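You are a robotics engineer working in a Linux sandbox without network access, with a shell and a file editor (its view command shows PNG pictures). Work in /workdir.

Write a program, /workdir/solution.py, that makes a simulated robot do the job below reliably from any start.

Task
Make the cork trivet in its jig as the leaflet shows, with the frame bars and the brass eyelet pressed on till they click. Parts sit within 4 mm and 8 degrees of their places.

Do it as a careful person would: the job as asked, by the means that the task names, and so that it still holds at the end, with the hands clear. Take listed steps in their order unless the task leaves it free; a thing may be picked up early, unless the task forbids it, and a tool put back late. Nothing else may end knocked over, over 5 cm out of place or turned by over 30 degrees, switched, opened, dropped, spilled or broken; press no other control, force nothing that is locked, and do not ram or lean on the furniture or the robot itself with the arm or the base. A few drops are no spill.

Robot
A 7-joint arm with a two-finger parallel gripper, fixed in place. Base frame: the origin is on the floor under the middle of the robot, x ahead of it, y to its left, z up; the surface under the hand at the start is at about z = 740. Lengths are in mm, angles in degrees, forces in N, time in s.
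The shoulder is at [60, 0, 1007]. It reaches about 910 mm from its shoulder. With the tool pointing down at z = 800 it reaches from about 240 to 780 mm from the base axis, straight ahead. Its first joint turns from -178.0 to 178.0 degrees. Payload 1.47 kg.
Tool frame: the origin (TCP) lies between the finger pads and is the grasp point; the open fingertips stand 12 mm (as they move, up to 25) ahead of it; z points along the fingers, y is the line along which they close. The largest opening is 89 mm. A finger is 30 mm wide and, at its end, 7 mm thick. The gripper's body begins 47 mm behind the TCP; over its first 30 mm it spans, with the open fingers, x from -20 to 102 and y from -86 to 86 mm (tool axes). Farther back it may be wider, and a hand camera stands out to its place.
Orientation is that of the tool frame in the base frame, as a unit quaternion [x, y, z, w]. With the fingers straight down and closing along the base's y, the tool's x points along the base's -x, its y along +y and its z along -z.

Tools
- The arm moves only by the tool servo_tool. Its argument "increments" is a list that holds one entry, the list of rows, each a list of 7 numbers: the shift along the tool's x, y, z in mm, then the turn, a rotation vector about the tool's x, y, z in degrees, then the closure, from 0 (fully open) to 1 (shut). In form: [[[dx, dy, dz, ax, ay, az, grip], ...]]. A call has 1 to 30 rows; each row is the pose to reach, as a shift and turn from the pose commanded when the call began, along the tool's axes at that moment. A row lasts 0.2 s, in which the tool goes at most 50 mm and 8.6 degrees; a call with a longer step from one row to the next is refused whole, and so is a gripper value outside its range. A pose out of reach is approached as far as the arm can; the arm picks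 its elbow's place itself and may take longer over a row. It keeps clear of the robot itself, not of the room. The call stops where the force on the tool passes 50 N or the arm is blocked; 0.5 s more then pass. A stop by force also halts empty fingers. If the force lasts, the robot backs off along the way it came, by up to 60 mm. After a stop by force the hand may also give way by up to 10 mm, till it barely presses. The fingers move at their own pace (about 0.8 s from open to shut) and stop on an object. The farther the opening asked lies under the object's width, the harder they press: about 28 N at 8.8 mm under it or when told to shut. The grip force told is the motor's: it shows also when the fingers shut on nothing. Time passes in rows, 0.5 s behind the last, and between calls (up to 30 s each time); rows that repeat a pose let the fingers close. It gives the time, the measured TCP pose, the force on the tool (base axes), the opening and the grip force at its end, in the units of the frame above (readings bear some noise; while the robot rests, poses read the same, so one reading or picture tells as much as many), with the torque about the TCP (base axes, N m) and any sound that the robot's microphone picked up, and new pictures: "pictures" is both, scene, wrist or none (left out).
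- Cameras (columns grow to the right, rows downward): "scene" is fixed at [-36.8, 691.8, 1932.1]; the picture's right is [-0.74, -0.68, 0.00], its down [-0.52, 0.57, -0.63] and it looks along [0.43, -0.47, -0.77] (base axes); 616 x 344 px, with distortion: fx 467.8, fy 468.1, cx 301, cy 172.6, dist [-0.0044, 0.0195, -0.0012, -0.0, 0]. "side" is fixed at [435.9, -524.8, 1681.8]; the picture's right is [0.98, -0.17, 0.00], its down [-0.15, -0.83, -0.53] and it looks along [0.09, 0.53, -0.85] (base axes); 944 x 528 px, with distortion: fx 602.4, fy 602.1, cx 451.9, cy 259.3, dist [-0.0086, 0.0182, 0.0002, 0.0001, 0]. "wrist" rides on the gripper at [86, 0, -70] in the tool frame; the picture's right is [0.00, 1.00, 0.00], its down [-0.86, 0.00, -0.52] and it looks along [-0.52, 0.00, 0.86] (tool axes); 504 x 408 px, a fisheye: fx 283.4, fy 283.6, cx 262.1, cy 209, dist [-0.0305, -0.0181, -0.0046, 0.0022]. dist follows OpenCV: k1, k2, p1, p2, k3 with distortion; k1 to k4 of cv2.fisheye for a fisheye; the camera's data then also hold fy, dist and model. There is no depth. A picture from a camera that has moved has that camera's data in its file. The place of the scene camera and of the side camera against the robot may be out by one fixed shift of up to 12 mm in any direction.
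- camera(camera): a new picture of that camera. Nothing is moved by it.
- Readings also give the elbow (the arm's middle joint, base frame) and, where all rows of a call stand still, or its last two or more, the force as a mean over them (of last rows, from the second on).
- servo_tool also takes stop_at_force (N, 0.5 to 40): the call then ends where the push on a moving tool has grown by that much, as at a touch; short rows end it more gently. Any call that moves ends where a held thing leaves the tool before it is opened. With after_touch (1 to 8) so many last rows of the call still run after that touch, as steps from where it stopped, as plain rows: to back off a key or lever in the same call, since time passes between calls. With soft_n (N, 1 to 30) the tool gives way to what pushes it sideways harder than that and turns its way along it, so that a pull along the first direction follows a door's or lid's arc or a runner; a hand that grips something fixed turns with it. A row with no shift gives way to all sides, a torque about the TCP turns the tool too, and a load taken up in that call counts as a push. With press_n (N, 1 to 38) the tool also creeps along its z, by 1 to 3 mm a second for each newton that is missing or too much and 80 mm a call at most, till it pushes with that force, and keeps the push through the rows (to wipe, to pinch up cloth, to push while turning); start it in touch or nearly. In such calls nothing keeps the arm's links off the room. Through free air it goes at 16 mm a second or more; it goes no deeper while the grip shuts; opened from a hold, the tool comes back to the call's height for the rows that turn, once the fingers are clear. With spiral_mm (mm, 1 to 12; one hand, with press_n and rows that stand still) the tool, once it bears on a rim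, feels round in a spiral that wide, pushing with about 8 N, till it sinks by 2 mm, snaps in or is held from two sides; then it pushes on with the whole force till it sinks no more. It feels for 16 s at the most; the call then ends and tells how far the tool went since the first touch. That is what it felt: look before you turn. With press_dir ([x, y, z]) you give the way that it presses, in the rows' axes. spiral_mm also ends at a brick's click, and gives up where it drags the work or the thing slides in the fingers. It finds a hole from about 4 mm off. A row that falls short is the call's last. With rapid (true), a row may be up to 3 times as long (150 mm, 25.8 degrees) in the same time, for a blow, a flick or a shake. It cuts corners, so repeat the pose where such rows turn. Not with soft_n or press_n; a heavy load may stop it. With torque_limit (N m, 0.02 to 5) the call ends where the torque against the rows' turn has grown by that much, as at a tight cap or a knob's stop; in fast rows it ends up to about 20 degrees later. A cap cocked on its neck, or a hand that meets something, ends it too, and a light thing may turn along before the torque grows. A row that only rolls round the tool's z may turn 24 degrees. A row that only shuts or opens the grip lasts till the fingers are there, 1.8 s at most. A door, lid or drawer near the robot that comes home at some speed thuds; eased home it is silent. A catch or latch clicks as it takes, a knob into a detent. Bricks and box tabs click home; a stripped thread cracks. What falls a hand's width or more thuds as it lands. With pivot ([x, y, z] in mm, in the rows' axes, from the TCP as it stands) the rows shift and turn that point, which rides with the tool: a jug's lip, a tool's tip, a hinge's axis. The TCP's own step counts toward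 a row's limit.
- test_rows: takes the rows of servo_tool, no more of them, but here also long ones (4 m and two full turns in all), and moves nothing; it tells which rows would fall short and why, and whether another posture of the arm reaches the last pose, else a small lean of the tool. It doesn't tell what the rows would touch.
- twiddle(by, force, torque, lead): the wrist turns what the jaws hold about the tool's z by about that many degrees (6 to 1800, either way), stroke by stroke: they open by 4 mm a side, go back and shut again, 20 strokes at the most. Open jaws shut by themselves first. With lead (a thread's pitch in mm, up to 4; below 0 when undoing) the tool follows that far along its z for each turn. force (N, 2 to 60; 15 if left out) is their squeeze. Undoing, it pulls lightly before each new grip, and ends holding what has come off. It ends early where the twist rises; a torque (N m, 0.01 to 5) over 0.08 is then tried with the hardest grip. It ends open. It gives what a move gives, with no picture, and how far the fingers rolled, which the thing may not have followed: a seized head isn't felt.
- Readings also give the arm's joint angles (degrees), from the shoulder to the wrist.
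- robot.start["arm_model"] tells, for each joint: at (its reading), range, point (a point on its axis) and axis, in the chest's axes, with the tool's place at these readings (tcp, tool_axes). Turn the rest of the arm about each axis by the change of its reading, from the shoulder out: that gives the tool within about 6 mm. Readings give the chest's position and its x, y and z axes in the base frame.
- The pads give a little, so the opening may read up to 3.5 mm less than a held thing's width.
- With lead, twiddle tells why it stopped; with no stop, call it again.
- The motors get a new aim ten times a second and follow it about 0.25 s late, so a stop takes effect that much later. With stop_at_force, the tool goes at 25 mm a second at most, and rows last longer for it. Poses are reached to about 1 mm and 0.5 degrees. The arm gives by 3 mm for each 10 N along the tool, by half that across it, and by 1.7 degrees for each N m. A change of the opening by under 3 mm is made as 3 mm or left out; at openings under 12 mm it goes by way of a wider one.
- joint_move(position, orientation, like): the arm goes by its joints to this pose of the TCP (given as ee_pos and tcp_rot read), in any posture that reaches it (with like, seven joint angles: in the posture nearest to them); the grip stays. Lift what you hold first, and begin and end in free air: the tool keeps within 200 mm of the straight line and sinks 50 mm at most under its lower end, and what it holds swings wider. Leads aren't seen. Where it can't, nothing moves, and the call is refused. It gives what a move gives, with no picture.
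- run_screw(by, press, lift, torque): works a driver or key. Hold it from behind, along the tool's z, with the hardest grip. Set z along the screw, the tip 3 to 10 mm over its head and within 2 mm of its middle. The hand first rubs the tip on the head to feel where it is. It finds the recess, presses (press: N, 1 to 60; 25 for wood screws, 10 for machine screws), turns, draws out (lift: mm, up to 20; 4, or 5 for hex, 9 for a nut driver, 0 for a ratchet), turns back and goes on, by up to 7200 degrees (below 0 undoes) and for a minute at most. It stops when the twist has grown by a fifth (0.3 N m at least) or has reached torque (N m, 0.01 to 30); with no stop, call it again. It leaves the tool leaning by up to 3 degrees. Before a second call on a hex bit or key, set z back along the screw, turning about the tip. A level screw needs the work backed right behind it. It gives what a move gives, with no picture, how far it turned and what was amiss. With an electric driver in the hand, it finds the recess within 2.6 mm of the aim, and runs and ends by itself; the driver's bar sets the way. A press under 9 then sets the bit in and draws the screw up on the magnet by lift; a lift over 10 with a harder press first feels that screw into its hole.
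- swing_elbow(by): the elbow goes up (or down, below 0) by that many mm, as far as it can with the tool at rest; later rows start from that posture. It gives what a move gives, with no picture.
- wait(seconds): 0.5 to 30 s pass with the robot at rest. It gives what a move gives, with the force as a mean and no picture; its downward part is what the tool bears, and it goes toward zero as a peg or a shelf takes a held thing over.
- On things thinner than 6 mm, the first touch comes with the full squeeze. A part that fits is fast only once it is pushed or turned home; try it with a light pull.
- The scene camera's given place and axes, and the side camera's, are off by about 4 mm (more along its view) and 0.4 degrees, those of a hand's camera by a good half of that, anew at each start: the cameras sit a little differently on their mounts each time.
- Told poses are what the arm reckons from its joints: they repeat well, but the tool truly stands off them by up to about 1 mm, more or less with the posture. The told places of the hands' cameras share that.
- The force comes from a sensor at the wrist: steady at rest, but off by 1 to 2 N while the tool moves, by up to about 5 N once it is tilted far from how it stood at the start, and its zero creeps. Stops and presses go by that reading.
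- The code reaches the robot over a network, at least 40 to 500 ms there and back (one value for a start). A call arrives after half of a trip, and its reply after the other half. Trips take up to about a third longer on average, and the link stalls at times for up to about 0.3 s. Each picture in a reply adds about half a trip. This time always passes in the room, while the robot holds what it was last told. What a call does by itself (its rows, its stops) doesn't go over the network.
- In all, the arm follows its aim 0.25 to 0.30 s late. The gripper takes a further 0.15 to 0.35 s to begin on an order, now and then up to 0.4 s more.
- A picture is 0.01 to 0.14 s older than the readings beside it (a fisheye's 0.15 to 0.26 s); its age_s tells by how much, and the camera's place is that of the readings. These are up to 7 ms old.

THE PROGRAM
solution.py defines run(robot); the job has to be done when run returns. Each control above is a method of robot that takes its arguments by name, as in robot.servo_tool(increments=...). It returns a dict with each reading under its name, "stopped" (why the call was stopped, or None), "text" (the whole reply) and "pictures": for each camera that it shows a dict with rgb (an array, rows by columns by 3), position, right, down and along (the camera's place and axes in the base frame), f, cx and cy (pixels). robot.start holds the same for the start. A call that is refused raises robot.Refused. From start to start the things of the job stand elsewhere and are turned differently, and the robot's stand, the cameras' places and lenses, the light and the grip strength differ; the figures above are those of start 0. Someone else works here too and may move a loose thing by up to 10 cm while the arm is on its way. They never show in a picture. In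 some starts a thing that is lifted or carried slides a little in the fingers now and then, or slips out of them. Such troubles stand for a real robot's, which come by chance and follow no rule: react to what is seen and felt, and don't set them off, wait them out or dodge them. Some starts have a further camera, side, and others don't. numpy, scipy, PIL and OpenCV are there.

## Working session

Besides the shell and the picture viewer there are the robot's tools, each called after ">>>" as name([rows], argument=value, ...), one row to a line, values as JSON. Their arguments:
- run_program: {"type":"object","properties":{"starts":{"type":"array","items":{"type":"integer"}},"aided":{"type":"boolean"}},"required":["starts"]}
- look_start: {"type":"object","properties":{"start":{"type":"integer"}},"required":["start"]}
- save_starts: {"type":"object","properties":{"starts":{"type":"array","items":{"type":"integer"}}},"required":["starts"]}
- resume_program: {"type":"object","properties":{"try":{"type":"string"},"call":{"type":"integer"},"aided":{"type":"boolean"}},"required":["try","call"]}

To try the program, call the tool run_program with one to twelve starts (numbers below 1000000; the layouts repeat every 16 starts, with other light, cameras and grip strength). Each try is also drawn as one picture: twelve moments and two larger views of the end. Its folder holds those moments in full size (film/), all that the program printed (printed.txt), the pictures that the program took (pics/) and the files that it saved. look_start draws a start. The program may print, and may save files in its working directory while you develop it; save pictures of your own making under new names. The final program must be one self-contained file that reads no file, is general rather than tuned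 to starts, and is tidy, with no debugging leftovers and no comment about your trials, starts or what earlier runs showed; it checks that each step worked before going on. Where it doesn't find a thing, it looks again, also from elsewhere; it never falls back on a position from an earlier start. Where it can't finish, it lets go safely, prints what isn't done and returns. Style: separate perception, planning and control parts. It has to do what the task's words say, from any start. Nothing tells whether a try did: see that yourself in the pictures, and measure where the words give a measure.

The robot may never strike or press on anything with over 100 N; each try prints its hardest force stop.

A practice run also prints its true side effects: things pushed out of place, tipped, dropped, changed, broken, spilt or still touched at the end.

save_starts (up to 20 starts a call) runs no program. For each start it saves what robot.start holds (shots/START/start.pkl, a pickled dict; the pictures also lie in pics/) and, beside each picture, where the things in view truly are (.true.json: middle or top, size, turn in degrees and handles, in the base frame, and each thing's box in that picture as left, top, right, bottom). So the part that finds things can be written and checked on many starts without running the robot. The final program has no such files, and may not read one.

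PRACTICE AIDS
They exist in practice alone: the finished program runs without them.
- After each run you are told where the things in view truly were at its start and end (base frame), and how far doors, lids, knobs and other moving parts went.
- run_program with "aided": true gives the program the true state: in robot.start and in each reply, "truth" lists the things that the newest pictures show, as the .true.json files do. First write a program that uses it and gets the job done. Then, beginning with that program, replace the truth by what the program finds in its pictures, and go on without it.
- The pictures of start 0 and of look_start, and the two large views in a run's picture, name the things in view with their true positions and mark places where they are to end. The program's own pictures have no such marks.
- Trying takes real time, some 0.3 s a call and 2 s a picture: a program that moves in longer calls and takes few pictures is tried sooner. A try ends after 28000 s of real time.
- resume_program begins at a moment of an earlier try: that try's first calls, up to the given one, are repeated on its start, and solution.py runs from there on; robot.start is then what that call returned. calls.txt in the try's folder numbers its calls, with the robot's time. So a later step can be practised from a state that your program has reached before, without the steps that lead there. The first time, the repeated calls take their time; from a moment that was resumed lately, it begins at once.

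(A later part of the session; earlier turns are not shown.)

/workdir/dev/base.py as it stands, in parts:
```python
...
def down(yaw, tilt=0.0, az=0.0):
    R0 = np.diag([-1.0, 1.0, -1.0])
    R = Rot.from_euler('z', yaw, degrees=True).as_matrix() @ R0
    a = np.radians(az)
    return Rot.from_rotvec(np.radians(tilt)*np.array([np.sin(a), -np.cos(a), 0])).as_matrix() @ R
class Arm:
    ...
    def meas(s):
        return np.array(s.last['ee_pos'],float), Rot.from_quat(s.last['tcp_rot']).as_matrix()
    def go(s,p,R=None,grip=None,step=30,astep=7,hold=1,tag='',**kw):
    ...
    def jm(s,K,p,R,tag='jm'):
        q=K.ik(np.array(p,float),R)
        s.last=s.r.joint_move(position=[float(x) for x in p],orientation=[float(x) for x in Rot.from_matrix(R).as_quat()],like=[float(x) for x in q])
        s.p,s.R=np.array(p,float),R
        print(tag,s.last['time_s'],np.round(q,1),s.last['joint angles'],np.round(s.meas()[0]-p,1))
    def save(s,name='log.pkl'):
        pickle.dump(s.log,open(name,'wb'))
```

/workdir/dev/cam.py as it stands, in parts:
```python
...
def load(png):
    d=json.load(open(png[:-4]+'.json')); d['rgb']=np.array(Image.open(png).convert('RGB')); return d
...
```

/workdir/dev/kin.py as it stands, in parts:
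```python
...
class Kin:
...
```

View /workdir/v.png

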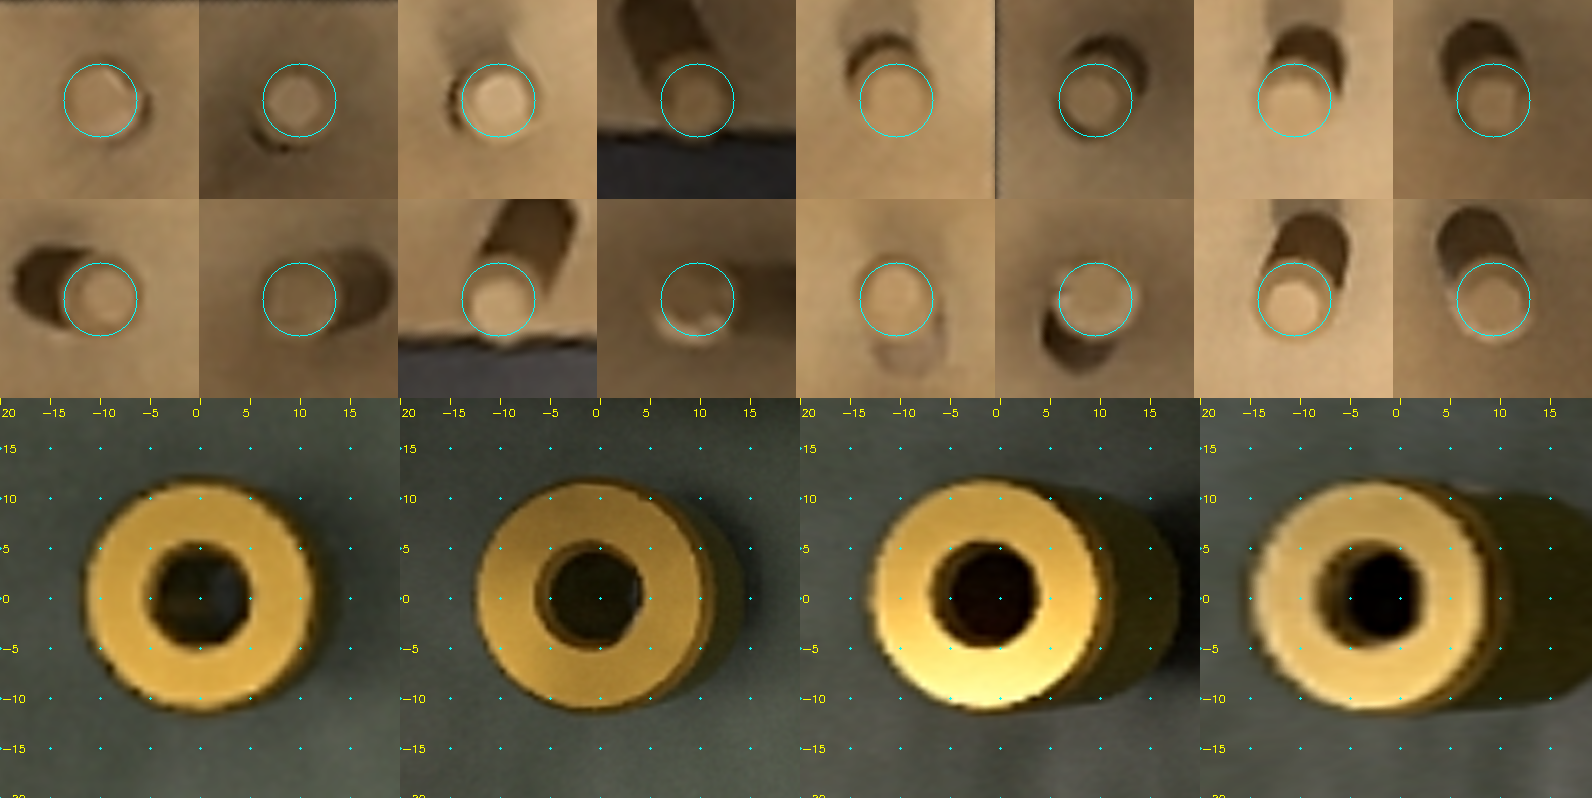

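```bash
cd /workdir; sed -i "s/        print(tag,'t'.*/        print(tag,'t',s.last['time_s'],'z',round(mp[2],1),'err',np.round(mp-p,1),'F',s.last['force'],'T',s.last['torque'],'gap',s.last['finger_gap'],s.last['grip_force'],(s.last['stopped'] or '')[:60],{k:v for k,v in s.last.items() if k not in KEYS})/; s/print('   !!'.*; s.p/s.p/" dev/base.py; cat >> dev/base.py <<'E'
KEYS={'stopped','text','time_s','ee_pos','tcp_rot','force','torque','finger_gap','grip_force','joint angles','elbow','chest position','chest axes','pictures','truth','mean force',"joints allow a turn about the tool's z of"}
def ahead(g): return 12+np.sqrt(55**2-(35.465-(89-g)/2)**2)-42.04
E
cat dev/base.py dev/kin.py > solution.py; cat >> solution.py <<'E'
def run(robot):
    a=Arm(robot); K=Kin(robot.start)
    a.jm(K,[480,0,1000],down(180))
    BY=-88.44; c0=np.array([635.52,-17.72]); Rb=Rot.from_euler('z',BY,degrees=True).as_matrix()[:2,:2]
    W=lambda u,v: c0+Rb@[u,v]
    def at(c,z): return np.array([c[0],c[1],z],float)
    def pick(c,yaw,tip,w,op):
        a.go(at(c,830),down(yaw),grip=1-op/89,tag='above')
        a.go(at(c,tip+ahead(w)),step=15,hold=2,tag='down')
        a.go(a.p,grip=1,hold=4,tag='grip')
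        a.go(at(c,830),tag='lift',hold=2,pictures='wrist')
    def put(c,yaw,z0,z1,F,op):
        a.go(at(c,830),down(yaw),tag='over')
        a.go(at(c,z0),step=15,hold=2,tag='near',pictures='wrist')
        a.go(at(c,z1),step=1.5,stop_at_force=F,tag='insert')
        a.go(a.p,hold=2,tag='rest')
        a.go(a.p,grip=1-op/89,hold=3,tag='open')
        a.go(at(c,815),tag='up',hold=2,pictures='wrist')
    def press(c,z,mode):
        a.go(at(c,z+24.2+8),grip=1,hold=4,tag='pre')
        a.go(at(c,z+24.2-2),step=1.5,stop_at_force=3,tag='touch')
        if mode==0:
            for k in range(10):
                a.go(a.p+[0,0,-1.5],hold=2,tag='push')
                if a.last['force'][2]>36 or a.last['stopped']: break
        elif mode==1:
            a.go(a.p,hold=12,press_n=36,tag='press'); print(a.last['text'][-400:]); a.p,_=a.meas()
        else:
            a.go(a.p+[0,0,-20],step=1,stop_at_force=38,tag='press')
        a.go(at(c,830),tag='up',hold=2,pictures='wrist')
    pick((595.3,108),173,748,18,40)
    put(W(0,-63.8),BY+180,800,775,8,26)
    press(W(0,-63.8),765,0)
    pick((462,377),205,748,18,40)
    put(W(0,63.8),BY+180,800,775,8,26)
    press(W(0,63.8),765,1)
    pick((470.3,-0.5),236,748,18,40)
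    put(W(-63.8,0),BY+270,800,775,8,26)
    press(W(-63.8,0),765,2)
    pick((517,-214),187,755,49,62)
    put(W(28.5,15),BY+270,805,788,4,54)
    pick((486,-142),190,755,49,62)
    put(W(15,-28.5),BY+180,805,788,4,54)
    pick((452.9,225.4),180,750,23.6,45)
    put(W(105,0),BY+270,790,770,8,32)
    press(W(105,0),757,0)
    a.go(at(W(0,0),850),down(180),grip=0,hold=3,pictures='wrist')
    a.save()
E
```

```text
(no output)
```

>>> run_program(starts=[2])

```text
start 2: the program ran to its end; ended at 197 s after 96 calls; force stops 0; side effects: none; picture: runs/005_start2/film.png
truly, at the start (base frame, mm): red stained cork middle [517.0, -214.0, 752.0], turned -83.0 degrees; red stained cork middle [621.0, -316.0, 752.0], turned -108.0 degrees; red stained cork middle [688.0, -319.0, 752.0], turned -83.0 degrees; red stained cork middle [748.0, -234.0, 752.0], turned -75.0 degrees; plain cork middle [563.0, -382.0, 752.0], turned -83.0 degrees; plain cork middle [486.0, -142.0, 752.0], turned -80.0 degrees; plain cork middle [621.0, -236.0, 752.0], turned -83.0 degrees; plain cork middle [757.0, -327.0, 752.0], turned -92.0 degrees; long frame bar middle [596.0, 108.0, 748.0], turned -7.0 degrees; short frame bar middle [728.0, 232.0, 748.0], turned 73.0 degrees; long frame bar middle [462.0, 377.0, 748.0], turned 25.0 degrees; short frame bar middle [471.0, -1.0, 748.0], turned -34.0 degrees; brass eyelet middle [453.0, 225.0, 748.0], turned 80.0 degrees; trivet board middle [636.0, -46.0, 751.0], turned -88.0 degrees
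truly, at the end (base frame, mm): red stained cork middle [651.0, -46.0, 761.0], turned -88.0 degrees; red stained cork middle [621.0, -316.0, 752.0], turned -108.0 degrees; red stained cork middle [688.0, -319.0, 752.0], turned -83.0 degrees; red stained cork middle [748.0, -234.0, 752.0], turned -75.0 degrees; plain cork middle [563.0, -382.0, 752.0], turned -83.0 degrees; plain cork middle [608.0, -33.0, 761.0], turned -178.0 degrees; plain cork middle [621.0, -236.0, 752.0], turned -83.0 degrees; plain cork middle [757.0, -327.0, 752.0], turned -92.0 degrees; long frame bar middle [572.0, -19.0, 757.0], turned -88.0 degrees; short frame bar middle [728.0, 232.0, 748.0], turned 73.0 degrees; long frame bar middle [700.0, -16.0, 757.0], turned -88.0 degrees; short frame bar middle [634.0, 46.0, 757.0], turned -88.0 degrees; brass eyelet middle [639.0, -122.0, 750.0], turned 82.0 degrees; trivet board middle [637.0, -46.0, 751.0], turned -88.0 degrees; trivet leaflet middle [899.0, -117.0, 873.0], turned -94.0 degrees
rr [-0.1  0.7  0. ] F [0.3, -0.3, -0.6] T [0.06, 0.03, 0.01] gap 23.6 27.2  {}
over t 165.7 z 830.2 err [0.3 0.4 0.2] F [-0.3, -0.1, -0.7] T [0.02, -0.05, 0.01] gap 23.6 28.1  {}
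near t 167.4 z 790.3 err [0.1 0.4 0.3] F [-0.4, 0.0, -0.4] T [0.01, -0.08, 0.0] gap 23.6 27.8  {}
insert t 171.1 z 777.1 err [ 1.1 -0.1  7.1] F [-0.3, 0.1, 0.5] T [-0.02, -0.08, 0.0] gap 23.6 27.8 stopped in row 14: the force on the tool changed by as much  {'stopped in row 14': "the force on the tool changed by as much as was asked; the commanded pose now lies on the row's line, as far along as the tool got"}
rest t 172.4 z 777.1 err [-0.2  0.   0. ] F [-0.4, 0.1, 0.4] T [-0.02, -0.07, 0.0] gap 23.6 28.4  {}
open t 174.3 z 777.2 err [-0.9  0.8  0.1] F [-0.1, 0.2, 0.0] T [-0.02, -0.04, 0.01] gap 32.3 0.1  {}
up t 175.8 z 814.5 err [-0.3  0.1 -0.5] F [-0.1, 0.0, 0.1] T [0.01, -0.02, 0.01] gap 32.3 0.1  {}
pre t 177.6 z 789.1 err [-0.4  0.3 -0.1] F [-0.5, 0.0, 0.0] T [0.01, -0.08, 0.0] gap 0.0 22.8  {}
touch t 179.5 z 783.6 err [-0.5  0.4  4.4] F [-0.1, -0.3, 0.6] T [0.05, -0.02, 0.01] gap 0.0 22.5 stopped in row 6: the force on the tool changed by as much a {'stopped in row 6': "the force on the tool changed by as much as was asked; the commanded pose now lies on the row's line, as far along as the tool got"}
push t 180.8 z 783.6 err [0.2 0.  1.5] F [0.3, -0.3, 2.2] T [0.05, 0.01, 0.01] gap 0.0 21.9  {}
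push t 182.1 z 783.5 err [0.8 0.  2.9] F [-0.9, 0.0, 5.4] T [0.05, 0.02, 0.01] gap 0.0 21.7  {}
push t 183.4 z 783.5 err [ 0.7 -0.2  4.4] F [-0.1, 0.2, 6.4] T [0.07, 0.0, 0.0] gap 0.0 22.1  {}
push t 184.8 z 783.5 err [ 0.9 -0.2  5.9] F [-2.5, 0.0, 9.8] T [0.07, 0.06, 0.01] gap 0.0 22.1  {}
push t 186.1 z 783.4 err [ 1.  -0.2  7.3] F [-3.7, 0.3, 11.7] T [0.06, 0.11, 0.0] gap 0.0 22.3  {}
push t 187.5 z 783.4 err [ 1.2 -0.4  8.8] F [-4.6, 1.3, 14.7] T [0.09, 0.14, 0.01] gap 0.0 22.5  {}
push t 188.8 z 783.4 err [0.  0.  1.5] F [-5.9, 1.5, 16.4] T [0.11, 0.17, 0.01] gap 0.0 22.3  {}
push t 190.1 z 783.3 err [ 0.1 -0.1  2.9] F [-8.0, 2.0, 19.9] T [0.13, 0.24, 0.01] gap 0.0 21.8  {}
push t 191.4 z 782.7 err [-0.4  0.   3.8] F [-7.9, 0.7, 20.0] T [0.13, 0.24, 0.0] gap 0.0 22.0  {'heard': 'snap'}
push t 192.8 z 782.7 err [-0.4 -0.1  5.3] F [-10.8, 1.6, 23.6] T [0.14, 0.3, 0.01] gap 0.0 22.3  {}
up t 194.3 z 821.2 err [-1.6  0.4 -8.8] F [-0.3, -0.1, -0.1] T [0.02, -0.06, 0.01] gap 0.0 22.5  {}
 t 196.5 z 850.1 err [ 0.2 -0.4  0.1] F [-0.2, -0.3, -0.3] T [0.05, -0.03, 0.0] gap 88.9 0.1  {}
```

```bash
cd /workdir; grep -v -E '^(above|over|down|lift|pre |up )' runs/005_start2/printed.txt | cut -c1-250 | grep -v -E '^(joint|elbow|chest)'
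```

```text
jm 3.5 [ -0.  -10.6   0.  122.9   0.   67.7  -0. ] [0.9, -10.5, -0.8, 122.7, -0.3, 67.9, 0.5] [-0.1 -0.5  0.1]
grip t 10.3 z 772.9 err [-0.2  0.3 -0.1] F [-0.3, -0.2, 0.1] T [0.03, -0.09, 0.0] gap 17.9 28.3  {}
near t 16.8 z 800.1 err [-0.  -0.4  0.1] F [-0.6, 0.0, -0.5] T [-0.01, -0.09, 0.0] gap 17.9 28.3  {}
insert t 20.5 z 785.0 err [ 0.6 -0.  10. ] F [-0.7, 0.1, 0.5] T [-0.01, -0.06, -0.01] gap 17.9 27.9 stopped in row 14: the force on the tool changed by as much  {'stopped in row 14': "the force on the tool changed by as much as was asked; the command
rest t 21.8 z 785.2 err [-0.6  0.4  0.2] F [-0.3, -0.1, 0.1] T [0.02, -0.06, -0.01] gap 17.9 27.7  {}
open t 23.7 z 785.2 err [-0.6  0.4  0.2] F [-0.4, -0.1, 0.0] T [0.01, -0.06, -0.01] gap 25.8 0.0  {}
touch t 29.0 z 790.8 err [-0.7 -0.   3.6] F [0.0, -0.2, 0.4] T [0.02, -0.02, 0.0] gap 0.0 22.2 stopped in row 7: the force on the tool changed by as much a {'stopped in row 7': "the force on the tool changed by as much as was asked; the commanded pos
push t 30.3 z 790.7 err [0.5 0.  1.4] F [-0.9, -0.1, 3.8] T [0.01, 0.01, -0.01] gap 0.0 22.6  {}
push t 31.7 z 790.4 err [0.4 0.1 2.6] F [-2.5, 0.3, 6.2] T [-0.02, 0.04, -0.02] gap 0.0 22.2  {}
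push t 33.0 z 790.4 err [0.4 0.1 4.1] F [-3.9, 0.3, 8.4] T [-0.02, 0.07, -0.02] gap 0.0 21.5  {}
push t 34.3 z 790.3 err [0.4 0.1 5.5] F [-5.9, 0.4, 12.2] T [-0.03, 0.12, -0.02] gap 0.0 22.2  {}
push t 35.7 z 790.2 err [0.5 0.1 6.9] F [-7.0, 0.5, 14.3] T [-0.04, 0.14, -0.03] gap 0.0 22.1  {}
push t 37.0 z 789.3 err [ 0.4 -0.2  7.5] F [-8.7, 0.5, 16.9] T [-0.03, 0.17, -0.02] gap 0.0 22.0  {'heard': 'snap'}
push t 38.3 z 789.3 err [ 0.4 -0.2  9. ] F [-9.3, 0.6, 18.5] T [-0.03, 0.17, -0.03] gap 0.0 21.7  {}
push t 39.6 z 789.3 err [0.  0.  1.5] F [-11.2, 0.8, 22.5] T [-0.03, 0.24, -0.03] gap 0.0 21.8  {}
push t 41.0 z 789.2 err [0.  0.1 2.9] F [-12.3, 0.9, 24.5] T [-0.05, 0.25, -0.04] gap 0.0 21.9  {}
push t 42.3 z 789.2 err [0.1 0.1 4.4] F [-14.4, 0.9, 28.3] T [-0.03, 0.3, -0.05] gap 0.0 22.3  {}
grip t 52.5 z 773.4 err [1.  0.2 0.4] F [-0.3, -0.5, 0.2] T [0.08, -0.09, 0.0] gap 17.9 27.6  {}
near t 60.1 z 799.7 err [-0.5 -0.4 -0.3] F [-0.6, -0.5, -0.4] T [0.07, -0.08, 0.0] gap 17.9 27.7  {}
insert t 64.1 z 785.3 err [ 1.  -0.3 10.3] F [-0.5, 0.1, 0.4] T [-0.01, -0.02, 0.0] gap 17.9 27.9 stopped in row 16: the force on the tool changed by as much  {'stopped in row 16': "the force on the tool changed by as much as was asked; the commanded
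rest t 65.4 z 785.1 err [-0.7  0.3 -0.2] F [0.0, 0.1, 0.1] T [-0.02, 0.0, -0.01] gap 17.9 27.7  {}
open t 67.4 z 785.1 err [-0.7  0.2 -0.2] F [0.0, 0.0, -0.1] T [0.0, -0.01, 0.0] gap 25.8 0.0  {}
touch t 72.5 z 790.6 err [-0.9 -0.2  3.4] F [-0.4, -0.2, 0.7] T [0.03, -0.09, 0.01] gap 0.0 22.2 stopped in row 6: the force on the tool changed by as much a {'stopped in row 6': "the force on the tool changed by as much as was asked; the commanded p
press t 75.8 z 789.5 err [ 1.4 -0.3 -1.1] F [-21.2, 0.5, 35.2] T [0.03, 0.45, 0.0] gap 0.0 21.9  {'heard': 'snap'}
, 0.001, -0.001]
force: [-21.2, 0.5, 35.2]
mean force: [-17.89, 0.38, 30.27]
torque: [0.03, 0.45, 0.0]
finger_gap: 0.0
grip_force: 21.9
heard: snap
grip t 86.8 z 773.1 err [0.1 0.2 0.1] F [-0.6, -0.3, -0.1] T [0.06, -0.11, 0.01] gap 17.9 27.5  {}
near t 92.4 z 800.0 err [-0.1  0.5  0. ] F [-0.4, -0.3, -0.2] T [0.04, -0.06, 0.01] gap 17.9 28.3  {}
insert t 94.7 z 795.8 err [ 1.   0.2 20.8] F [-0.4, -0.1, -0.1] T [0.02, -0.05, 0.0] gap 17.9 27.5 stopped in row 8: the force on the tool changed by as much a {'stopped in row 8': "the force on the tool changed by as much as was asked; the commanded
rest t 96.1 z 795.9 err [-1.1 -0.4  0.1] F [-0.2, -0.2, -0.7] T [0.04, -0.04, 0.01] gap 17.9 27.6  {}
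open t 98.2 z 795.9 err [-1.  -0.4  0.1] F [-0.3, -0.3, -0.4] T [0.06, -0.04, 0.0] gap 25.8 0.0  {}
touch t 103.5 z 790.7 err [-0.3 -0.1  3.5] F [-0.5, -0.3, 0.8] T [0.05, -0.09, 0.0] gap 0.0 22.2 stopped in row 7: the force on the tool changed by as much a {'stopped in row 7': "the force on the tool changed by as much as was asked; the commanded p
press t 108.5 z 789.3 err [ 1.1  0.  18.6] F [-15.9, -1.2, 32.0] T [0.02, 0.43, -0.02] gap 0.0 21.9  {'heard': 'snap'}
grip t 117.0 z 778.1 err [0.2 0.2 0.4] F [-0.4, -0.3, -0.4] T [0.04, -0.07, 0.0] gap 48.6 27.4  {}
near t 122.7 z 805.0 err [ 0.  -0.1  0. ] F [-0.6, -0.3, -0.2] T [0.05, -0.1, 0.0] gap 48.6 27.5  {}
insert t 126.1 z 787.8 err [ 0.1 -0.1 -0.2] F [-0.4, -0.7, 0.2] T [0.11, -0.07, 0.01] gap 48.6 27.4  {}
rest t 127.4 z 788.1 err [ 0.2 -0.1  0.1] F [-0.4, -0.7, 0.2] T [0.11, -0.06, 0.01] gap 48.6 27.7  {}
open t 129.5 z 788.1 err [ 0.2 -0.1  0.1] F [-0.2, -0.6, 0.3] T [0.11, -0.04, 0.01] gap 54.0 0.1  {}
grip t 137.4 z 778.4 err [0.1 0.2 0.7] F [-0.3, -0.4, -0.2] T [0.07, -0.05, 0.0] gap 48.6 28.2  {}
near t 144.5 z 804.7 err [ 0.6  0.1 -0.3] F [-0.1, -0.3, 0.0] T [0.04, -0.01, 0.0] gap 48.6 27.5  {}
insert t 148.0 z 788.3 err [0.6 0.5 0.3] F [-0.1, 0.0, -0.1] T [0.0, -0.03, 0.01] gap 48.6 28.1  {}
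rest t 149.3 z 788.3 err [0.7 0.5 0.3] F [-0.1, 0.0, -0.2] T [-0.01, -0.04, 0.01] gap 48.6 27.9  {}
open t 151.2 z 788.4 err [0.5 0.4 0.4] F [-1.0, 0.4, 1.7] T [-0.05, -0.03, 0.0] gap 54.0 0.0  {}
grip t 160.3 z 774.7 err [-0.2  0.  -0.2] F [-0.1, -0.2, -0.1] T [0.04, -0.01, 0.0] gap 23.6 28.2  {}
near t 167.4 z 790.3 err [0.1 0.4 0.3] F [-0.4, 0.0, -0.4] T [0.01, -0.08, 0.0] gap 23.6 27.8  {}
insert t 171.1 z 777.1 err [ 1.1 -0.1  7.1] F [-0.3, 0.1, 0.5] T [-0.02, -0.08, 0.0] gap 23.6 27.8 stopped in row 14: the force on the tool changed by as much  {'stopped in row 14': "the force on the tool changed by as much as was asked; the commande
rest t 172.4 z 777.1 err [-0.2  0.   0. ] F [-0.4, 0.1, 0.4] T [-0.02, -0.07, 0.0] gap 23.6 28.4  {}
open t 174.3 z 777.2 err [-0.9  0.8  0.1] F [-0.1, 0.2, 0.0] T [-0.02, -0.04, 0.01] gap 32.3 0.1  {}
touch t 179.5 z 783.6 err [-0.5  0.4  4.4] F [-0.1, -0.3, 0.6] T [0.05, -0.02, 0.01] gap 0.0 22.5 stopped in row 6: the force on the tool changed by as much a {'stopped in row 6': "the force on the tool changed by as much as was asked; the commanded 
push t 180.8 z 783.6 err [0.2 0.  1.5] F [0.3, -0.3, 2.2] T [0.05, 0.01, 0.01] gap 0.0 21.9  {}
push t 182.1 z 783.5 err [0.8 0.  2.9] F [-0.9, 0.0, 5.4] T [0.05, 0.02, 0.01] gap 0.0 21.7  {}
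push t 183.4 z 783.5 err [ 0.7 -0.2  4.4] F [-0.1, 0.2, 6.4] T [0.07, 0.0, 0.0] gap 0.0 22.1  {}
push t 184.8 z 783.5 err [ 0.9 -0.2  5.9] F [-2.5, 0.0, 9.8] T [0.07, 0.06, 0.01] gap 0.0 22.1  {}
push t 186.1 z 783.4 err [ 1.  -0.2  7.3] F [-3.7, 0.3, 11.7] T [0.06, 0.11, 0.0] gap 0.0 22.3  {}
push t 187.5 z 783.4 err [ 1.2 -0.4  8.8] F [-4.6, 1.3, 14.7] T [0.09, 0.14, 0.01] gap 0.0 22.5  {}
push t 188.8 z 783.4 err [0.  0.  1.5] F [-5.9, 1.5, 16.4] T [0.11, 0.17, 0.01] gap 0.0 22.3  {}
push t 190.1 z 783.3 err [ 0.1 -0.1  2.9] F [-8.0, 2.0, 19.9] T [0.13, 0.24, 0.01] gap 0.0 21.8  {}
push t 191.4 z 782.7 err [-0.4  0.   3.8] F [-7.9, 0.7, 20.0] T [0.13, 0.24, 0.0] gap 0.0 22.0  {'heard': 'snap'}
push t 192.8 z 782.7 err [-0.4 -0.1  5.3] F [-10.8, 1.6, 23.6] T [0.14, 0.3, 0.01] gap 0.0 22.3  {}
 t 196.5 z 850.1 err [ 0.2 -0.4  0.1] F [-0.2, -0.3, -0.3] T [0.05, -0.03, 0.0] gap 88.9 0.1  {}
```

```bash
cd /workdir; python3 - <<'E'
import pickle,sys
from PIL import Image
import numpy as np
L=[(t,r['pictures']['wrist']['rgb']) for t,r in pickle.load(open('runs/005_start2/log.pkl','rb')) if 'wrist' in r.get('pictures',{})]
print([(i,t) for i,(t,_) in enumerate(L)])
sel=[1,9,13,16,19,22]
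W=np.vstack([np.hstack([L[i][1] for i in sel[k:k+3]]) for k in (0,3)])
Image.fromarray(W).resize((1814,979),Image.LANCZOS).save('v.png')
E
```

```text
[(0, 'lift'), (1, 'near'), (2, 'up'), (3, 'up'), (4, 'lift'), (5, 'near'), (6, 'up'), (7, 'up'), (8, 'lift'), (9, 'near'), (10, 'up'), (11, 'up'), (12, 'lift'), (13, 'near'), (14, 'up'), (15, 'lift'), (16, 'near'), (17, 'up'), (18, 'lift'), (19, 'near'), (20, 'up'), (21, 'up'), (22, '')]
```

View /workdir/v.png

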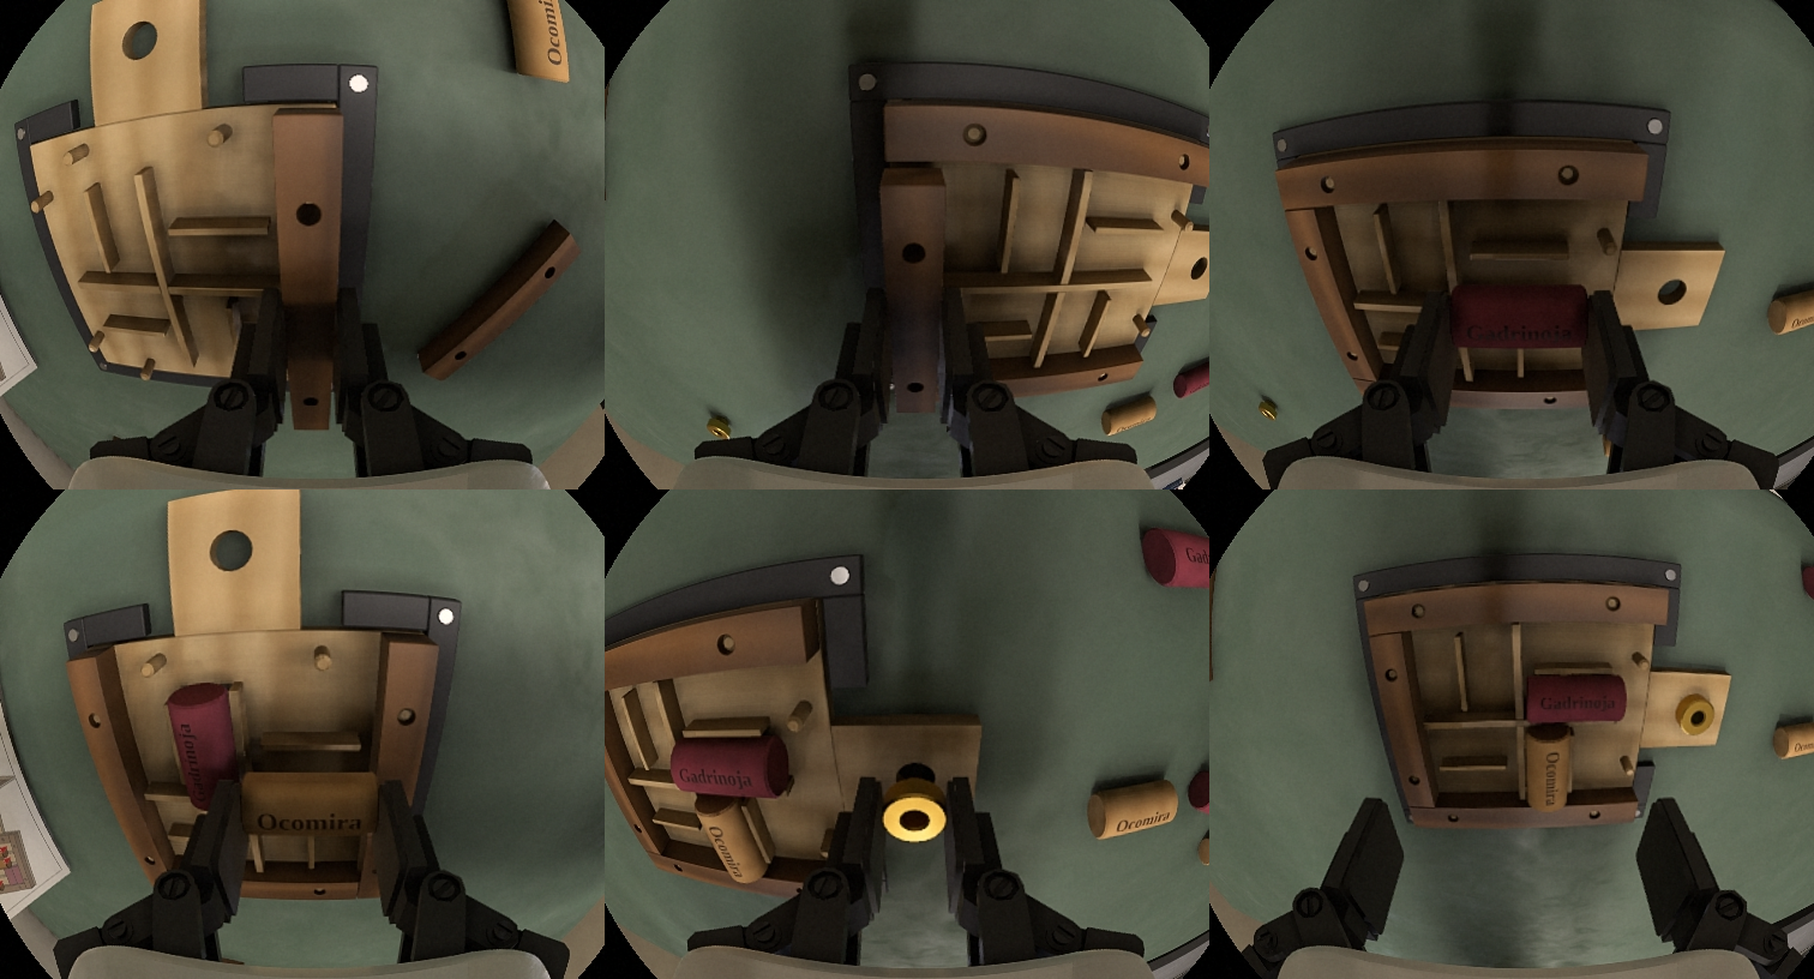

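```bash
cd /workdir; cat > dev/collect.py <<'E'
def hp(h,pitch=0): return Rot.from_euler('ZXY',[h,180,pitch],degrees=True).as_matrix()
def run(robot):
    import io,contextlib
    a=Arm(robot); K=Kin(robot.start); T={}
    def upd():
        for t in a.last.get('truth',[]): T[(t['name'],tuple(t['centre']))]=t
    with contextlib.redirect_stdout(io.StringIO()):
        upd()
        az0=np.degrees(np.arctan2(a.p[1],a.p[0]-60)); pol=lambda az,r,z: np.array([60+r*np.cos(np.radians(az)),r*np.sin(np.radians(az)),z])
        a.go(pol(az0,400,1100)); a.jm(K,pol(az0,400,1100),hp(az0))
        c=np.mean([t['centre'] for t in T.values()],0); az=np.degrees(np.arctan2(c[1],c[0]-60))
        for d in (0,-35,35):
            a.go(pol(az+d,560,1050),hp(az+d,31),pictures='wrist',hold=3,tag='survey'); upd()
        B=[t for t in T.values() if 'board' in t['name']][0]; y=B['yaw']; e=lambda h:np.array([np.cos(np.radians(h)),np.sin(np.radians(h)),0])
        c=np.array(B['centre'])-28.5*e(y); c[2]=0
        a.go(c-60*e(y+90)+[0,0,900],hp(y+90))
        for h,z in ((y+90,870),(y,840),(y+180,840)):
            if h==y+180: a.go(c-50*e(y+90)+[0,0,850],hp(y+90))
            a.go(c-35*e(h)+[0,0,z],hp(h),pictures='wrist',hold=3,tag='board'); upd()
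        a.go(c-60*e(y+90)+[0,0,850],hp(y+90))
        for nm in ('long','short','brass','red','plain'):
            t=min([t for t in T.values() if t['name'].startswith(nm)],key=lambda t:np.hypot(t['centre'][0]-60,t['centre'][1]))
            p=np.array(t['centre']); p[2]=830; az=np.degrees(np.arctan2(p[1],p[0]-60))
            if np.hypot(p[0]-60,p[1])>640: continue
            h=t['yaw']+(0 if nm=='long' else 90); h=az+(h-az+90)%180-90
            a.go((a.p+p)/2*[.9,.9,1],hp(az)); a.go(p,hp(h),pictures='wrist',hold=3,tag=nm); upd()
    pickle.dump((a.log,list(T.values()),robot.start),open('log.pkl','wb'))
E
cat dev/base.py dev/kin.py dev/collect.py > solution.py
```

```text
(no output)
```

>>> run_program(starts=[16,19,20,22,24,25,28,29], aided=true)

```text
start 16: the program ran to its end; ended at 60 s after 19 calls; force stops 0; side effects: none; picture: runs/006_start16/film.png
truly, at the start (base frame, mm): red stained cork middle [508.0, -202.0, 752.0], turned -104.0 degrees; red stained cork middle [621.0, -288.0, 752.0], turned -99.0 degrees; red stained cork middle [674.0, -277.0, 752.0], turned -89.0 degrees; red stained cork middle [758.0, -127.0, 752.0], turned -115.0 degrees; plain cork middle [435.0, -281.0, 752.0], turned -96.0 degrees; plain cork middle [632.0, -194.0, 752.0], turned -89.0 degrees; plain cork middle [692.0, -188.0, 752.0], turned -60.0 degrees; plain cork middle [724.0, -311.0, 752.0], turned -81.0 degrees; long frame bar middle [413.0, 38.0, 748.0], turned -87.0 degrees; short frame bar middle [398.0, 281.0, 748.0], turned -23.0 degrees; long frame bar middle [620.0, 247.0, 748.0], turned 148.0 degrees; short frame bar middle [713.0, 432.0, 748.0], turned -108.0 degrees; brass eyelet middle [717.0, 152.0, 748.0],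 turned 49.0 degrees; trivet board middle [640.0, -10.0, 751.0], turned -88.0 degrees
truly, at the end (base frame, mm): red stained cork middle [508.0, -202.0, 752.0], turned -104.0 degrees; red stained cork middle [621.0, -288.0, 752.0], turned -99.0 degrees; red stained cork middle [674.0, -277.0, 752.0], turned -89.0 degrees; red stained cork middle [758.0, -127.0, 752.0], turned -115.0 degrees; plain cork middle [435.0, -281.0, 752.0], turned -96.0 degrees; plain cork middle [632.0, -194.0, 752.0], turned -89.0 degrees; plain cork middle [692.0, -188.0, 752.0], turned -60.0 degrees; plain cork middle [724.0, -311.0, 752.0], turned -81.0 degrees; long frame bar middle [413.0, 38.0, 748.0], turned -87.0 degrees; short frame bar middle [398.0, 281.0, 748.0], turned -23.0 degrees; long frame bar middle [620.0, 247.0, 748.0], turned 148.0 degrees; short frame bar middle [713.0, 432.0, 748.0], turned -108.0 degrees; brass eyelet middle [717.0, 152.0, 748.0], turned 49.0 degrees; trivet board middle [640.0, -10.0, 751.0], turned -88.0 degrees

start 19: the program ran to its end; ended at 62 s after 19 calls; force stops 0; side effects: none; picture: runs/006_start19/film.png
truly, at the start (base frame, mm): red stained cork middle [485.0, -29.0, 752.0], turned -57.0 degrees; red stained cork middle [651.0, -208.0, 752.0], turned -62.0 degrees; red stained cork middle [716.0, -193.0, 752.0], turned -89.0 degrees; red stained cork middle [808.0, -44.0, 752.0], turned -112.0 degrees; plain cork middle [550.0, -248.0, 752.0], turned -56.0 degrees; plain cork middle [636.0, -123.0, 752.0], turned -102.0 degrees; plain cork middle [700.0, -86.0, 752.0], turned -73.0 degrees; plain cork middle [887.0, -51.0, 752.0], turned -80.0 degrees; long frame bar middle [410.0, 131.0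, 748.0], turned -45.0 degrees; short frame bar middle [576.0, 456.0, 748.0], turned 105.0 degrees; long frame bar middle [657.0, 277.0, 748.0], turned -129.0 degrees; short frame bar middle [771.0, 173.0, 748.0], turned -162.0 degrees; brass eyelet middle [553.0, 220.0, 748.0], turned 125.0 degrees; trivet board middle [653.0, 85.0, 751.0], turned -86.0 degrees
truly, at the end (base frame, mm): red stained cork middle [485.0, -29.0, 752.0], turned -57.0 degrees; red stained cork middle [651.0, -208.0, 752.0], turned -62.0 degrees; red stained cork middle [716.0, -193.0, 752.0], turned -89.0 degrees; red stained cork middle [808.0, -44.0, 752.0], turned -112.0 degrees; plain cork middle [550.0, -248.0, 752.0], turned -56.0 degrees; plain cork middle [636.0, -123.0, 752.0], turned -102.0 degrees; plain cork middle [700.0, -86.0, 752.0], turned -73.0 degrees; plain cork middle [887.0, -51.0, 752.0], turned -80.0 degrees; long frame bar middle [410.0, 131.0, 748.0], turned -45.0 degrees; short frame bar middle [576.0, 456.0, 748.0], turned 105.0 degrees; long frame bar middle [657.0, 277.0, 748.0], turned -129.0 degrees; short frame bar middle [771.0, 173.0, 748.0], turned -162.0 degrees; brass eyelet middle [553.0, 220.0, 748.0], turned 125.0 degrees; trivet board middle [653.0, 85.0, 751.0], turned -86.0 degrees

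start 20: the program ran to its end; ended at 67 s after 21 calls; force stops 0; side effects: none; picture: runs/006_start20/film.png
truly, at the start (base frame, mm): red stained cork middle [421.0, -236.0, 752.0], turned -88.0 degrees; red stained cork middle [456.0, -397.0, 752.0], turned -85.0 degrees; red stained cork middle [579.0, -415.0, 752.0], turned -131.0 degrees; red stained cork middle [750.0, -315.0, 752.0], turned -82.0 degrees; plain cork middle [475.0, -295.0, 752.0], turned -109.0 degrees; plain cork middle [565.0, -341.0, 752.0], turned -93.0 degrees; plain cork middle [650.0, -321.0, 752.0], turned -102.0 degrees; plain cork middle [781.0, -454.0, 752.0], turned -142.0 degrees; long frame bar middle [772.0, 155.0, 748.0], turned -100.0 degrees; short frame bar middle [665.0, -22.0, 748.0], turned -108.0 degrees; long frame bar middle [513.0, -155.0, 748.0], turned -107.0 degrees; short frame bar middle [517.0, 125.0, 748.0], turned 0.0 degrees; brass eyelet middle [545.0, -46.0, 748.0], turned 176.0 degrees; trivet board middle [666.0, -165.0, 751.0], turned -102.0 degrees
truly, at the end (base frame, mm): red stained cork middle [421.0, -236.0, 752.0], turned -88.0 degrees; red stained cork middle [456.0, -397.0, 752.0], turned -85.0 degrees; red stained cork middle [579.0, -415.0, 752.0], turned -131.0 degrees; red stained cork middle [750.0, -315.0, 752.0], turned -82.0 degrees; plain cork middle [475.0, -295.0, 752.0], turned -109.0 degrees; plain cork middle [565.0, -341.0, 752.0], turned -93.0 degrees; plain cork middle [650.0, -321.0, 752.0], turned -102.0 degrees; plain cork middle [781.0, -454.0, 752.0], turned -142.0 degrees; long frame bar middle [772.0, 155.0, 748.0], turned -100.0 degrees; short frame bar middle [665.0, -22.0,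 748.0], turned -108.0 degrees; long frame bar middle [513.0, -155.0, 748.0], turned -107.0 degrees; short frame bar middle [517.0, 125.0, 748.0], turned 0.0 degrees; brass eyelet middle [545.0, -46.0, 748.0], turned 176.0 degrees; trivet board middle [666.0, -165.0, 751.0], turned -102.0 degrees

start 22: the program ran to its end; ended at 58 s after 19 calls; force stops 0; side effects: none; picture: runs/006_start22/film.png
truly, at the start (base frame, mm): red stained cork middle [535.0, -25.0, 752.0], turned -58.0 degrees; red stained cork middle [688.0, -171.0, 752.0], turned -54.0 degrees; red stained cork middle [759.0, -145.0, 752.0], turned -99.0 degrees; red stained cork middle [802.0, 32.0, 752.0], turned -79.0 degrees; plain cork middle [592.0, -156.0, 752.0], turned -53.0 degrees; plain cork middle [596.0, -42.0, 752.0], turned -83.0 degrees; plain cork middle [724.0, -46.0, 752.0], turned -66.0 degrees; plain cork middle [854.0, -103.0, 752.0], turned -74.0 degrees; long frame bar middle [523.0, 296.0, 748.0], turned 83.0 degrees; short frame bar middle [382.0, 457.0, 748.0], turned -21.0 degrees; long frame bar middle [766.0, 156.0, 748.0], turned -79.0 degrees; short frame bar middle [688.0, 401.0, 748.0], turned 24.0 degrees; brass eyelet middle [654.0, 334.0, 748.0], turned 101.0 degrees; trivet board middle [659.0, 125.0, 751.0], turned -77.0 degrees
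truly, at the end (base frame, mm): red stained cork middle [535.0, -25.0, 752.0], turned -58.0 degrees; red stained cork middle [688.0, -171.0, 752.0], turned -54.0 degrees; red stained cork middle [759.0, -145.0, 752.0], turned -99.0 degrees; red stained cork middle [802.0, 32.0, 752.0], turned -79.0 degrees; plain cork middle [592.0, -156.0, 752.0], turned -53.0 degrees; plain cork middle [596.0, -42.0, 752.0], turned -83.0 degrees; plain cork middle [724.0, -46.0, 752.0], turned -66.0 degrees; plain cork middle [854.0, -103.0, 752.0], turned -74.0 degrees; long frame bar middle [523.0, 296.0, 748.0], turned 83.0 degrees; short frame bar middle [382.0, 457.0, 748.0], turned -21.0 degrees; long frame bar middle [766.0, 156.0, 748.0], turned -79.0 degrees; short frame bar middle [688.0, 401.0, 748.0], turned 24.0 degrees; brass eyelet middle [654.0, 334.0, 748.0], turned 101.0 degrees; trivet board middle [659.0, 125.0, 751.0], turned -77.0 degrees; trivet leaflet middle [946.0, 157.0, 873.0], turned -72.0 degrees

start 24: the program ran to its end; ended at 60 s after 21 calls; force stops 0; side effects: none; picture: runs/006_start24/film.png
truly, at the start (base frame, mm): red stained cork middle [467.0, -274.0, 752.0], turned -110.0 degrees; red stained cork middle [556.0, -342.0, 752.0], turned -104.0 degrees; red stained cork middle [681.0, -442.0, 752.0], turned -75.0 degrees; red stained cork middle [742.0, -299.0, 752.0], turned -103.0 degrees; plain cork middle [535.0, -436.0, 752.0], turned -92.0 degrees; plain cork middle [525.0, -246.0, 752.0], turned -105.0 degrees; plain cork middle [689.0, -288.0, 752.0], turned -83.0 degrees; plain cork middle [745.0, -454.0, 752.0], turned -79.0 degrees; long frame bar middle [474.0, -81.0, 748.0], turned 18.0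 degrees; short frame bar middle [517.0, 27.0, 748.0], turned -12.0 degrees; long frame bar middle [676.0, 139.0, 748.0], turned -6.0 degrees; short frame bar middle [728.0, 217.0, 748.0], turned -103.0 degrees; brass eyelet middle [685.0, 78.0, 748.0], turned 73.0 degrees; trivet board middle [648.0, -134.0, 751.0], turned -92.0 degrees
truly, at the end (base frame, mm): red stained cork middle [467.0, -274.0, 752.0], turned -110.0 degrees; red stained cork middle [556.0, -342.0, 752.0], turned -104.0 degrees; red stained cork middle [681.0, -442.0, 752.0], turned -75.0 degrees; red stained cork middle [742.0, -299.0, 752.0], turned -103.0 degrees; plain cork middle [535.0, -436.0, 752.0], turned -92.0 degrees; plain cork middle [525.0, -246.0, 752.0], turned -105.0 degrees; plain cork middle [689.0, -288.0, 752.0], turned -83.0 degrees; plain cork middle [745.0, -454.0, 752.0], turned -79.0 degrees; long frame bar middle [474.0, -81.0, 748.0], turned 18.0 degrees; short frame bar middle [517.0, 27.0, 748.0], turned -12.0 degrees; long frame bar middle [676.0, 139.0, 748.0], turned -6.0 degrees; short frame bar middle [728.0, 217.0, 748.0], turned -103.0 degrees; brass eyelet middle [685.0, 78.0, 748.0], turned 73.0 degrees; trivet board middle [648.0, -134.0, 751.0], turned -92.0 degrees; trivet leaflet middle [904.0, -133.0, 873.0], turned -99.0 degrees

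start 25: the program ran to its end; ended at 50 s after 17 calls; force stops 0; side effects: none; picture: runs/006_start25/film.png
truly, at the start (base frame, mm): red stained cork middle [365.0, -284.0, 752.0], turned -170.0 degrees; red stained cork middle [290.0, -565.0, 752.0], turned -166.0 degrees; red stained cork middle [353.0, -461.0, 752.0], turned 177.0 degrees; red stained cork middle [451.0, -606.0, 752.0], turned -145.0 degrees; plain cork middle [294.0, -427.0, 752.0], turned -154.0 degrees; plain cork middle [416.0, -390.0, 752.0], turned -159.0 degrees; plain cork middle [380.0, -574.0, 752.0], turned -140.0 degrees; plain cork middle [312.0, -670.0, 752.0], turned 170.0 degrees; long frame bar middle [850.0, -80.0, 748.0], turned -120.0 degrees; short frame bar middle [666.0, -349.0, 748.0], turned -163.0 degrees; long frame bar middle [742.0, -229.0, 748.0], turned 6.0 degrees; short frame bar middle [462.0, -225.0, 748.0], turned 71.0 degrees; brass eyelet middle [728.0, -121.0, 748.0], turned 51.0 degrees; trivet board middle [551.0, -436.0, 751.0], turned -145.0 degrees
truly, at the end (base frame, mm): red stained cork middle [365.0, -284.0, 752.0], turned -170.0 degrees; red stained cork middle [290.0, -565.0, 752.0], turned -166.0 degrees; red stained cork middle [353.0, -461.0, 752.0], turned 177.0 degrees; red stained cork middle [451.0, -606.0, 752.0], turned -145.0 degrees; plain cork middle [294.0, -427.0, 752.0], turned -154.0 degrees; plain cork middle [416.0, -390.0, 752.0], turned -159.0 degrees; plain cork middle [380.0, -574.0, 752.0], turned -140.0 degrees; plain cork middle [312.0, -670.0, 752.0], turned 170.0 degrees; long frame bar middle [850.0, -80.0, 748.0], turned -120.0 degrees; short frame bar middle [666.0, -349.0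, 748.0], turned -163.0 degrees; long frame bar middle [742.0, -229.0, 748.0], turned 6.0 degrees; short frame bar middle [462.0, -225.0, 748.0], turned 71.0 degrees; brass eyelet middle [728.0, -121.0, 748.0], turned 51.0 degrees; trivet board middle [551.0, -436.0, 751.0], turned -145.0 degrees

start 28: the program ran to its end; ended at 55 s after 19 calls; force stops 0; side effects: none; picture: runs/006_start28/film.png
truly, at the start (base frame, mm): red stained cork middle [408.0, 119.0, 752.0], turned -87.0 degrees; red stained cork middle [603.0, -58.0, 752.0], turned -91.0 degrees; red stained cork middle [796.0, -56.0, 752.0], turned -90.0 degrees; red stained cork middle [731.0, 36.0, 752.0], turned -93.0 degrees; plain cork middle [440.0, -47.0, 752.0], turned -102.0 degrees; plain cork middle [516.0, 107.0, 752.0], turned -88.0 degrees; plain cork middle [593.0, 15.0, 752.0], turned -92.0 degrees; plain cork middle [747.0, -94.0, 752.0], turned -95.0 degrees; long frame bar middle [695.0, 403.0, 748.0], turned -170.0 degrees; short frame bar middle [570.0, 413.0, 748.0], turned -11.0 degrees; long frame bar middle [611.0, 557.0, 748.0], turned 119.0 degrees; short frame bar middle [397.0, 529.0, 748.0], turned -55.0 degrees; brass eyelet middle [516.0, 167.0, 748.0], turned 108.0 degrees; trivet board middle [627.0, 213.0, 751.0], turned -86.0 degrees
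truly, at the end (base frame, mm): red stained cork middle [408.0, 119.0, 752.0], turned -87.0 degrees; red stained cork middle [603.0, -58.0, 752.0], turned -91.0 degrees; red stained cork middle [796.0, -56.0, 752.0], turned -90.0 degrees; red stained cork middle [731.0, 36.0, 752.0], turned -93.0 degrees; plain cork middle [440.0, -47.0, 752.0], turned -102.0 degrees; plain cork middle [516.0, 107.0, 752.0], turned -88.0 degrees; plain cork middle [593.0, 15.0, 752.0], turned -92.0 degrees; plain cork middle [747.0, -94.0, 752.0], turned -95.0 degrees; long frame bar middle [695.0, 403.0, 748.0], turned -170.0 degrees; short frame bar middle [570.0, 413.0, 748.0], turned -11.0 degrees; long frame bar middle [611.0, 557.0, 748.0], turned 119.0 degrees; short frame bar middle [397.0, 529.0, 748.0], turned -55.0 degrees; brass eyelet middle [516.0, 167.0, 748.0], turned 108.0 degrees; trivet board middle [627.0, 213.0, 751.0], turned -86.0 degrees

start 29: the program ran to its end; ended at 64 s after 21 calls; force stops 0; side effects: none; picture: runs/006_start29/film.png
truly, at the start (base frame, mm): red stained cork middle [515.0, -238.0, 752.0], turned -124.0 degrees; red stained cork middle [586.0, -357.0, 752.0], turned -95.0 degrees; red stained cork middle [667.0, -375.0, 752.0], turned -94.0 degrees; red stained cork middle [775.0, -310.0, 752.0], turned -105.0 degrees; plain cork middle [427.0, -322.0, 752.0], turned -84.0 degrees; plain cork middle [621.0, -268.0, 752.0], turned -96.0 degrees; plain cork middle [695.0, -264.0, 752.0], turned -106.0 degrees; plain cork middle [830.0, -390.0, 752.0], turned -107.0 degrees; long frame bar middle [520.0, -78.0, 748.0], turned -76.0 degrees; short frame bar middle [535.0, 71.0, 748.0], turned 17.0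 degrees; long frame bar middle [634.0, 327.0, 748.0], turned 119.0 degrees; short frame bar middle [841.0, 307.0, 748.0], turned 73.0 degrees; brass eyelet middle [646.0, 89.0, 748.0], turned 65.0 degrees; trivet board middle [658.0, -102.0, 751.0], turned -94.0 degrees; trivet leaflet middle [863.0, -46.0, 873.0], turned -92.0 degrees
truly, at the end (base frame, mm): red stained cork middle [515.0, -238.0, 752.0], turned -124.0 degrees; red stained cork middle [586.0, -357.0, 752.0], turned -95.0 degrees; red stained cork middle [667.0, -375.0, 752.0], turned -94.0 degrees; red stained cork middle [775.0, -310.0, 752.0], turned -105.0 degrees; plain cork middle [427.0, -322.0, 752.0], turned -84.0 degrees; plain cork middle [621.0, -268.0, 752.0], turned -96.0 degrees; plain cork middle [695.0, -264.0, 752.0], turned -106.0 degrees; plain cork middle [830.0, -390.0, 752.0], turned -107.0 degrees; long frame bar middle [520.0, -78.0, 748.0], turned -76.0 degrees; short frame bar middle [535.0, 71.0, 748.0], turned 17.0 degrees; long frame bar middle [634.0, 327.0, 748.0], turned 119.0 degrees; short frame bar middle [841.0, 307.0, 748.0], turned 73.0 degrees; brass eyelet middle [646.0, 89.0, 748.0], turned 65.0 degrees; trivet board middle [658.0, -102.0, 751.0], turned -94.0 degrees
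```

```bash
cd /workdir; ls runs; python3 - <<'E'
import pickle,numpy as np
from PIL import Image
rows=[]
for s in (19,25,29):
    log,T,st=pickle.load(open(f'runs/006_start{s}/log.pkl','rb'))
    rows.append(np.hstack([r['pictures']['wrist']['rgb'] for t,r in log if t in('survey','board')][:4]))
Image.fromarray(np.vstack(rows)).save('v.png')
E
```

```text
002_start13
003_start2
004_start2
005_start2
006_start16
006_start19
006_start20
006_start22
006_start24
006_start25
006_start28
006_start29
```

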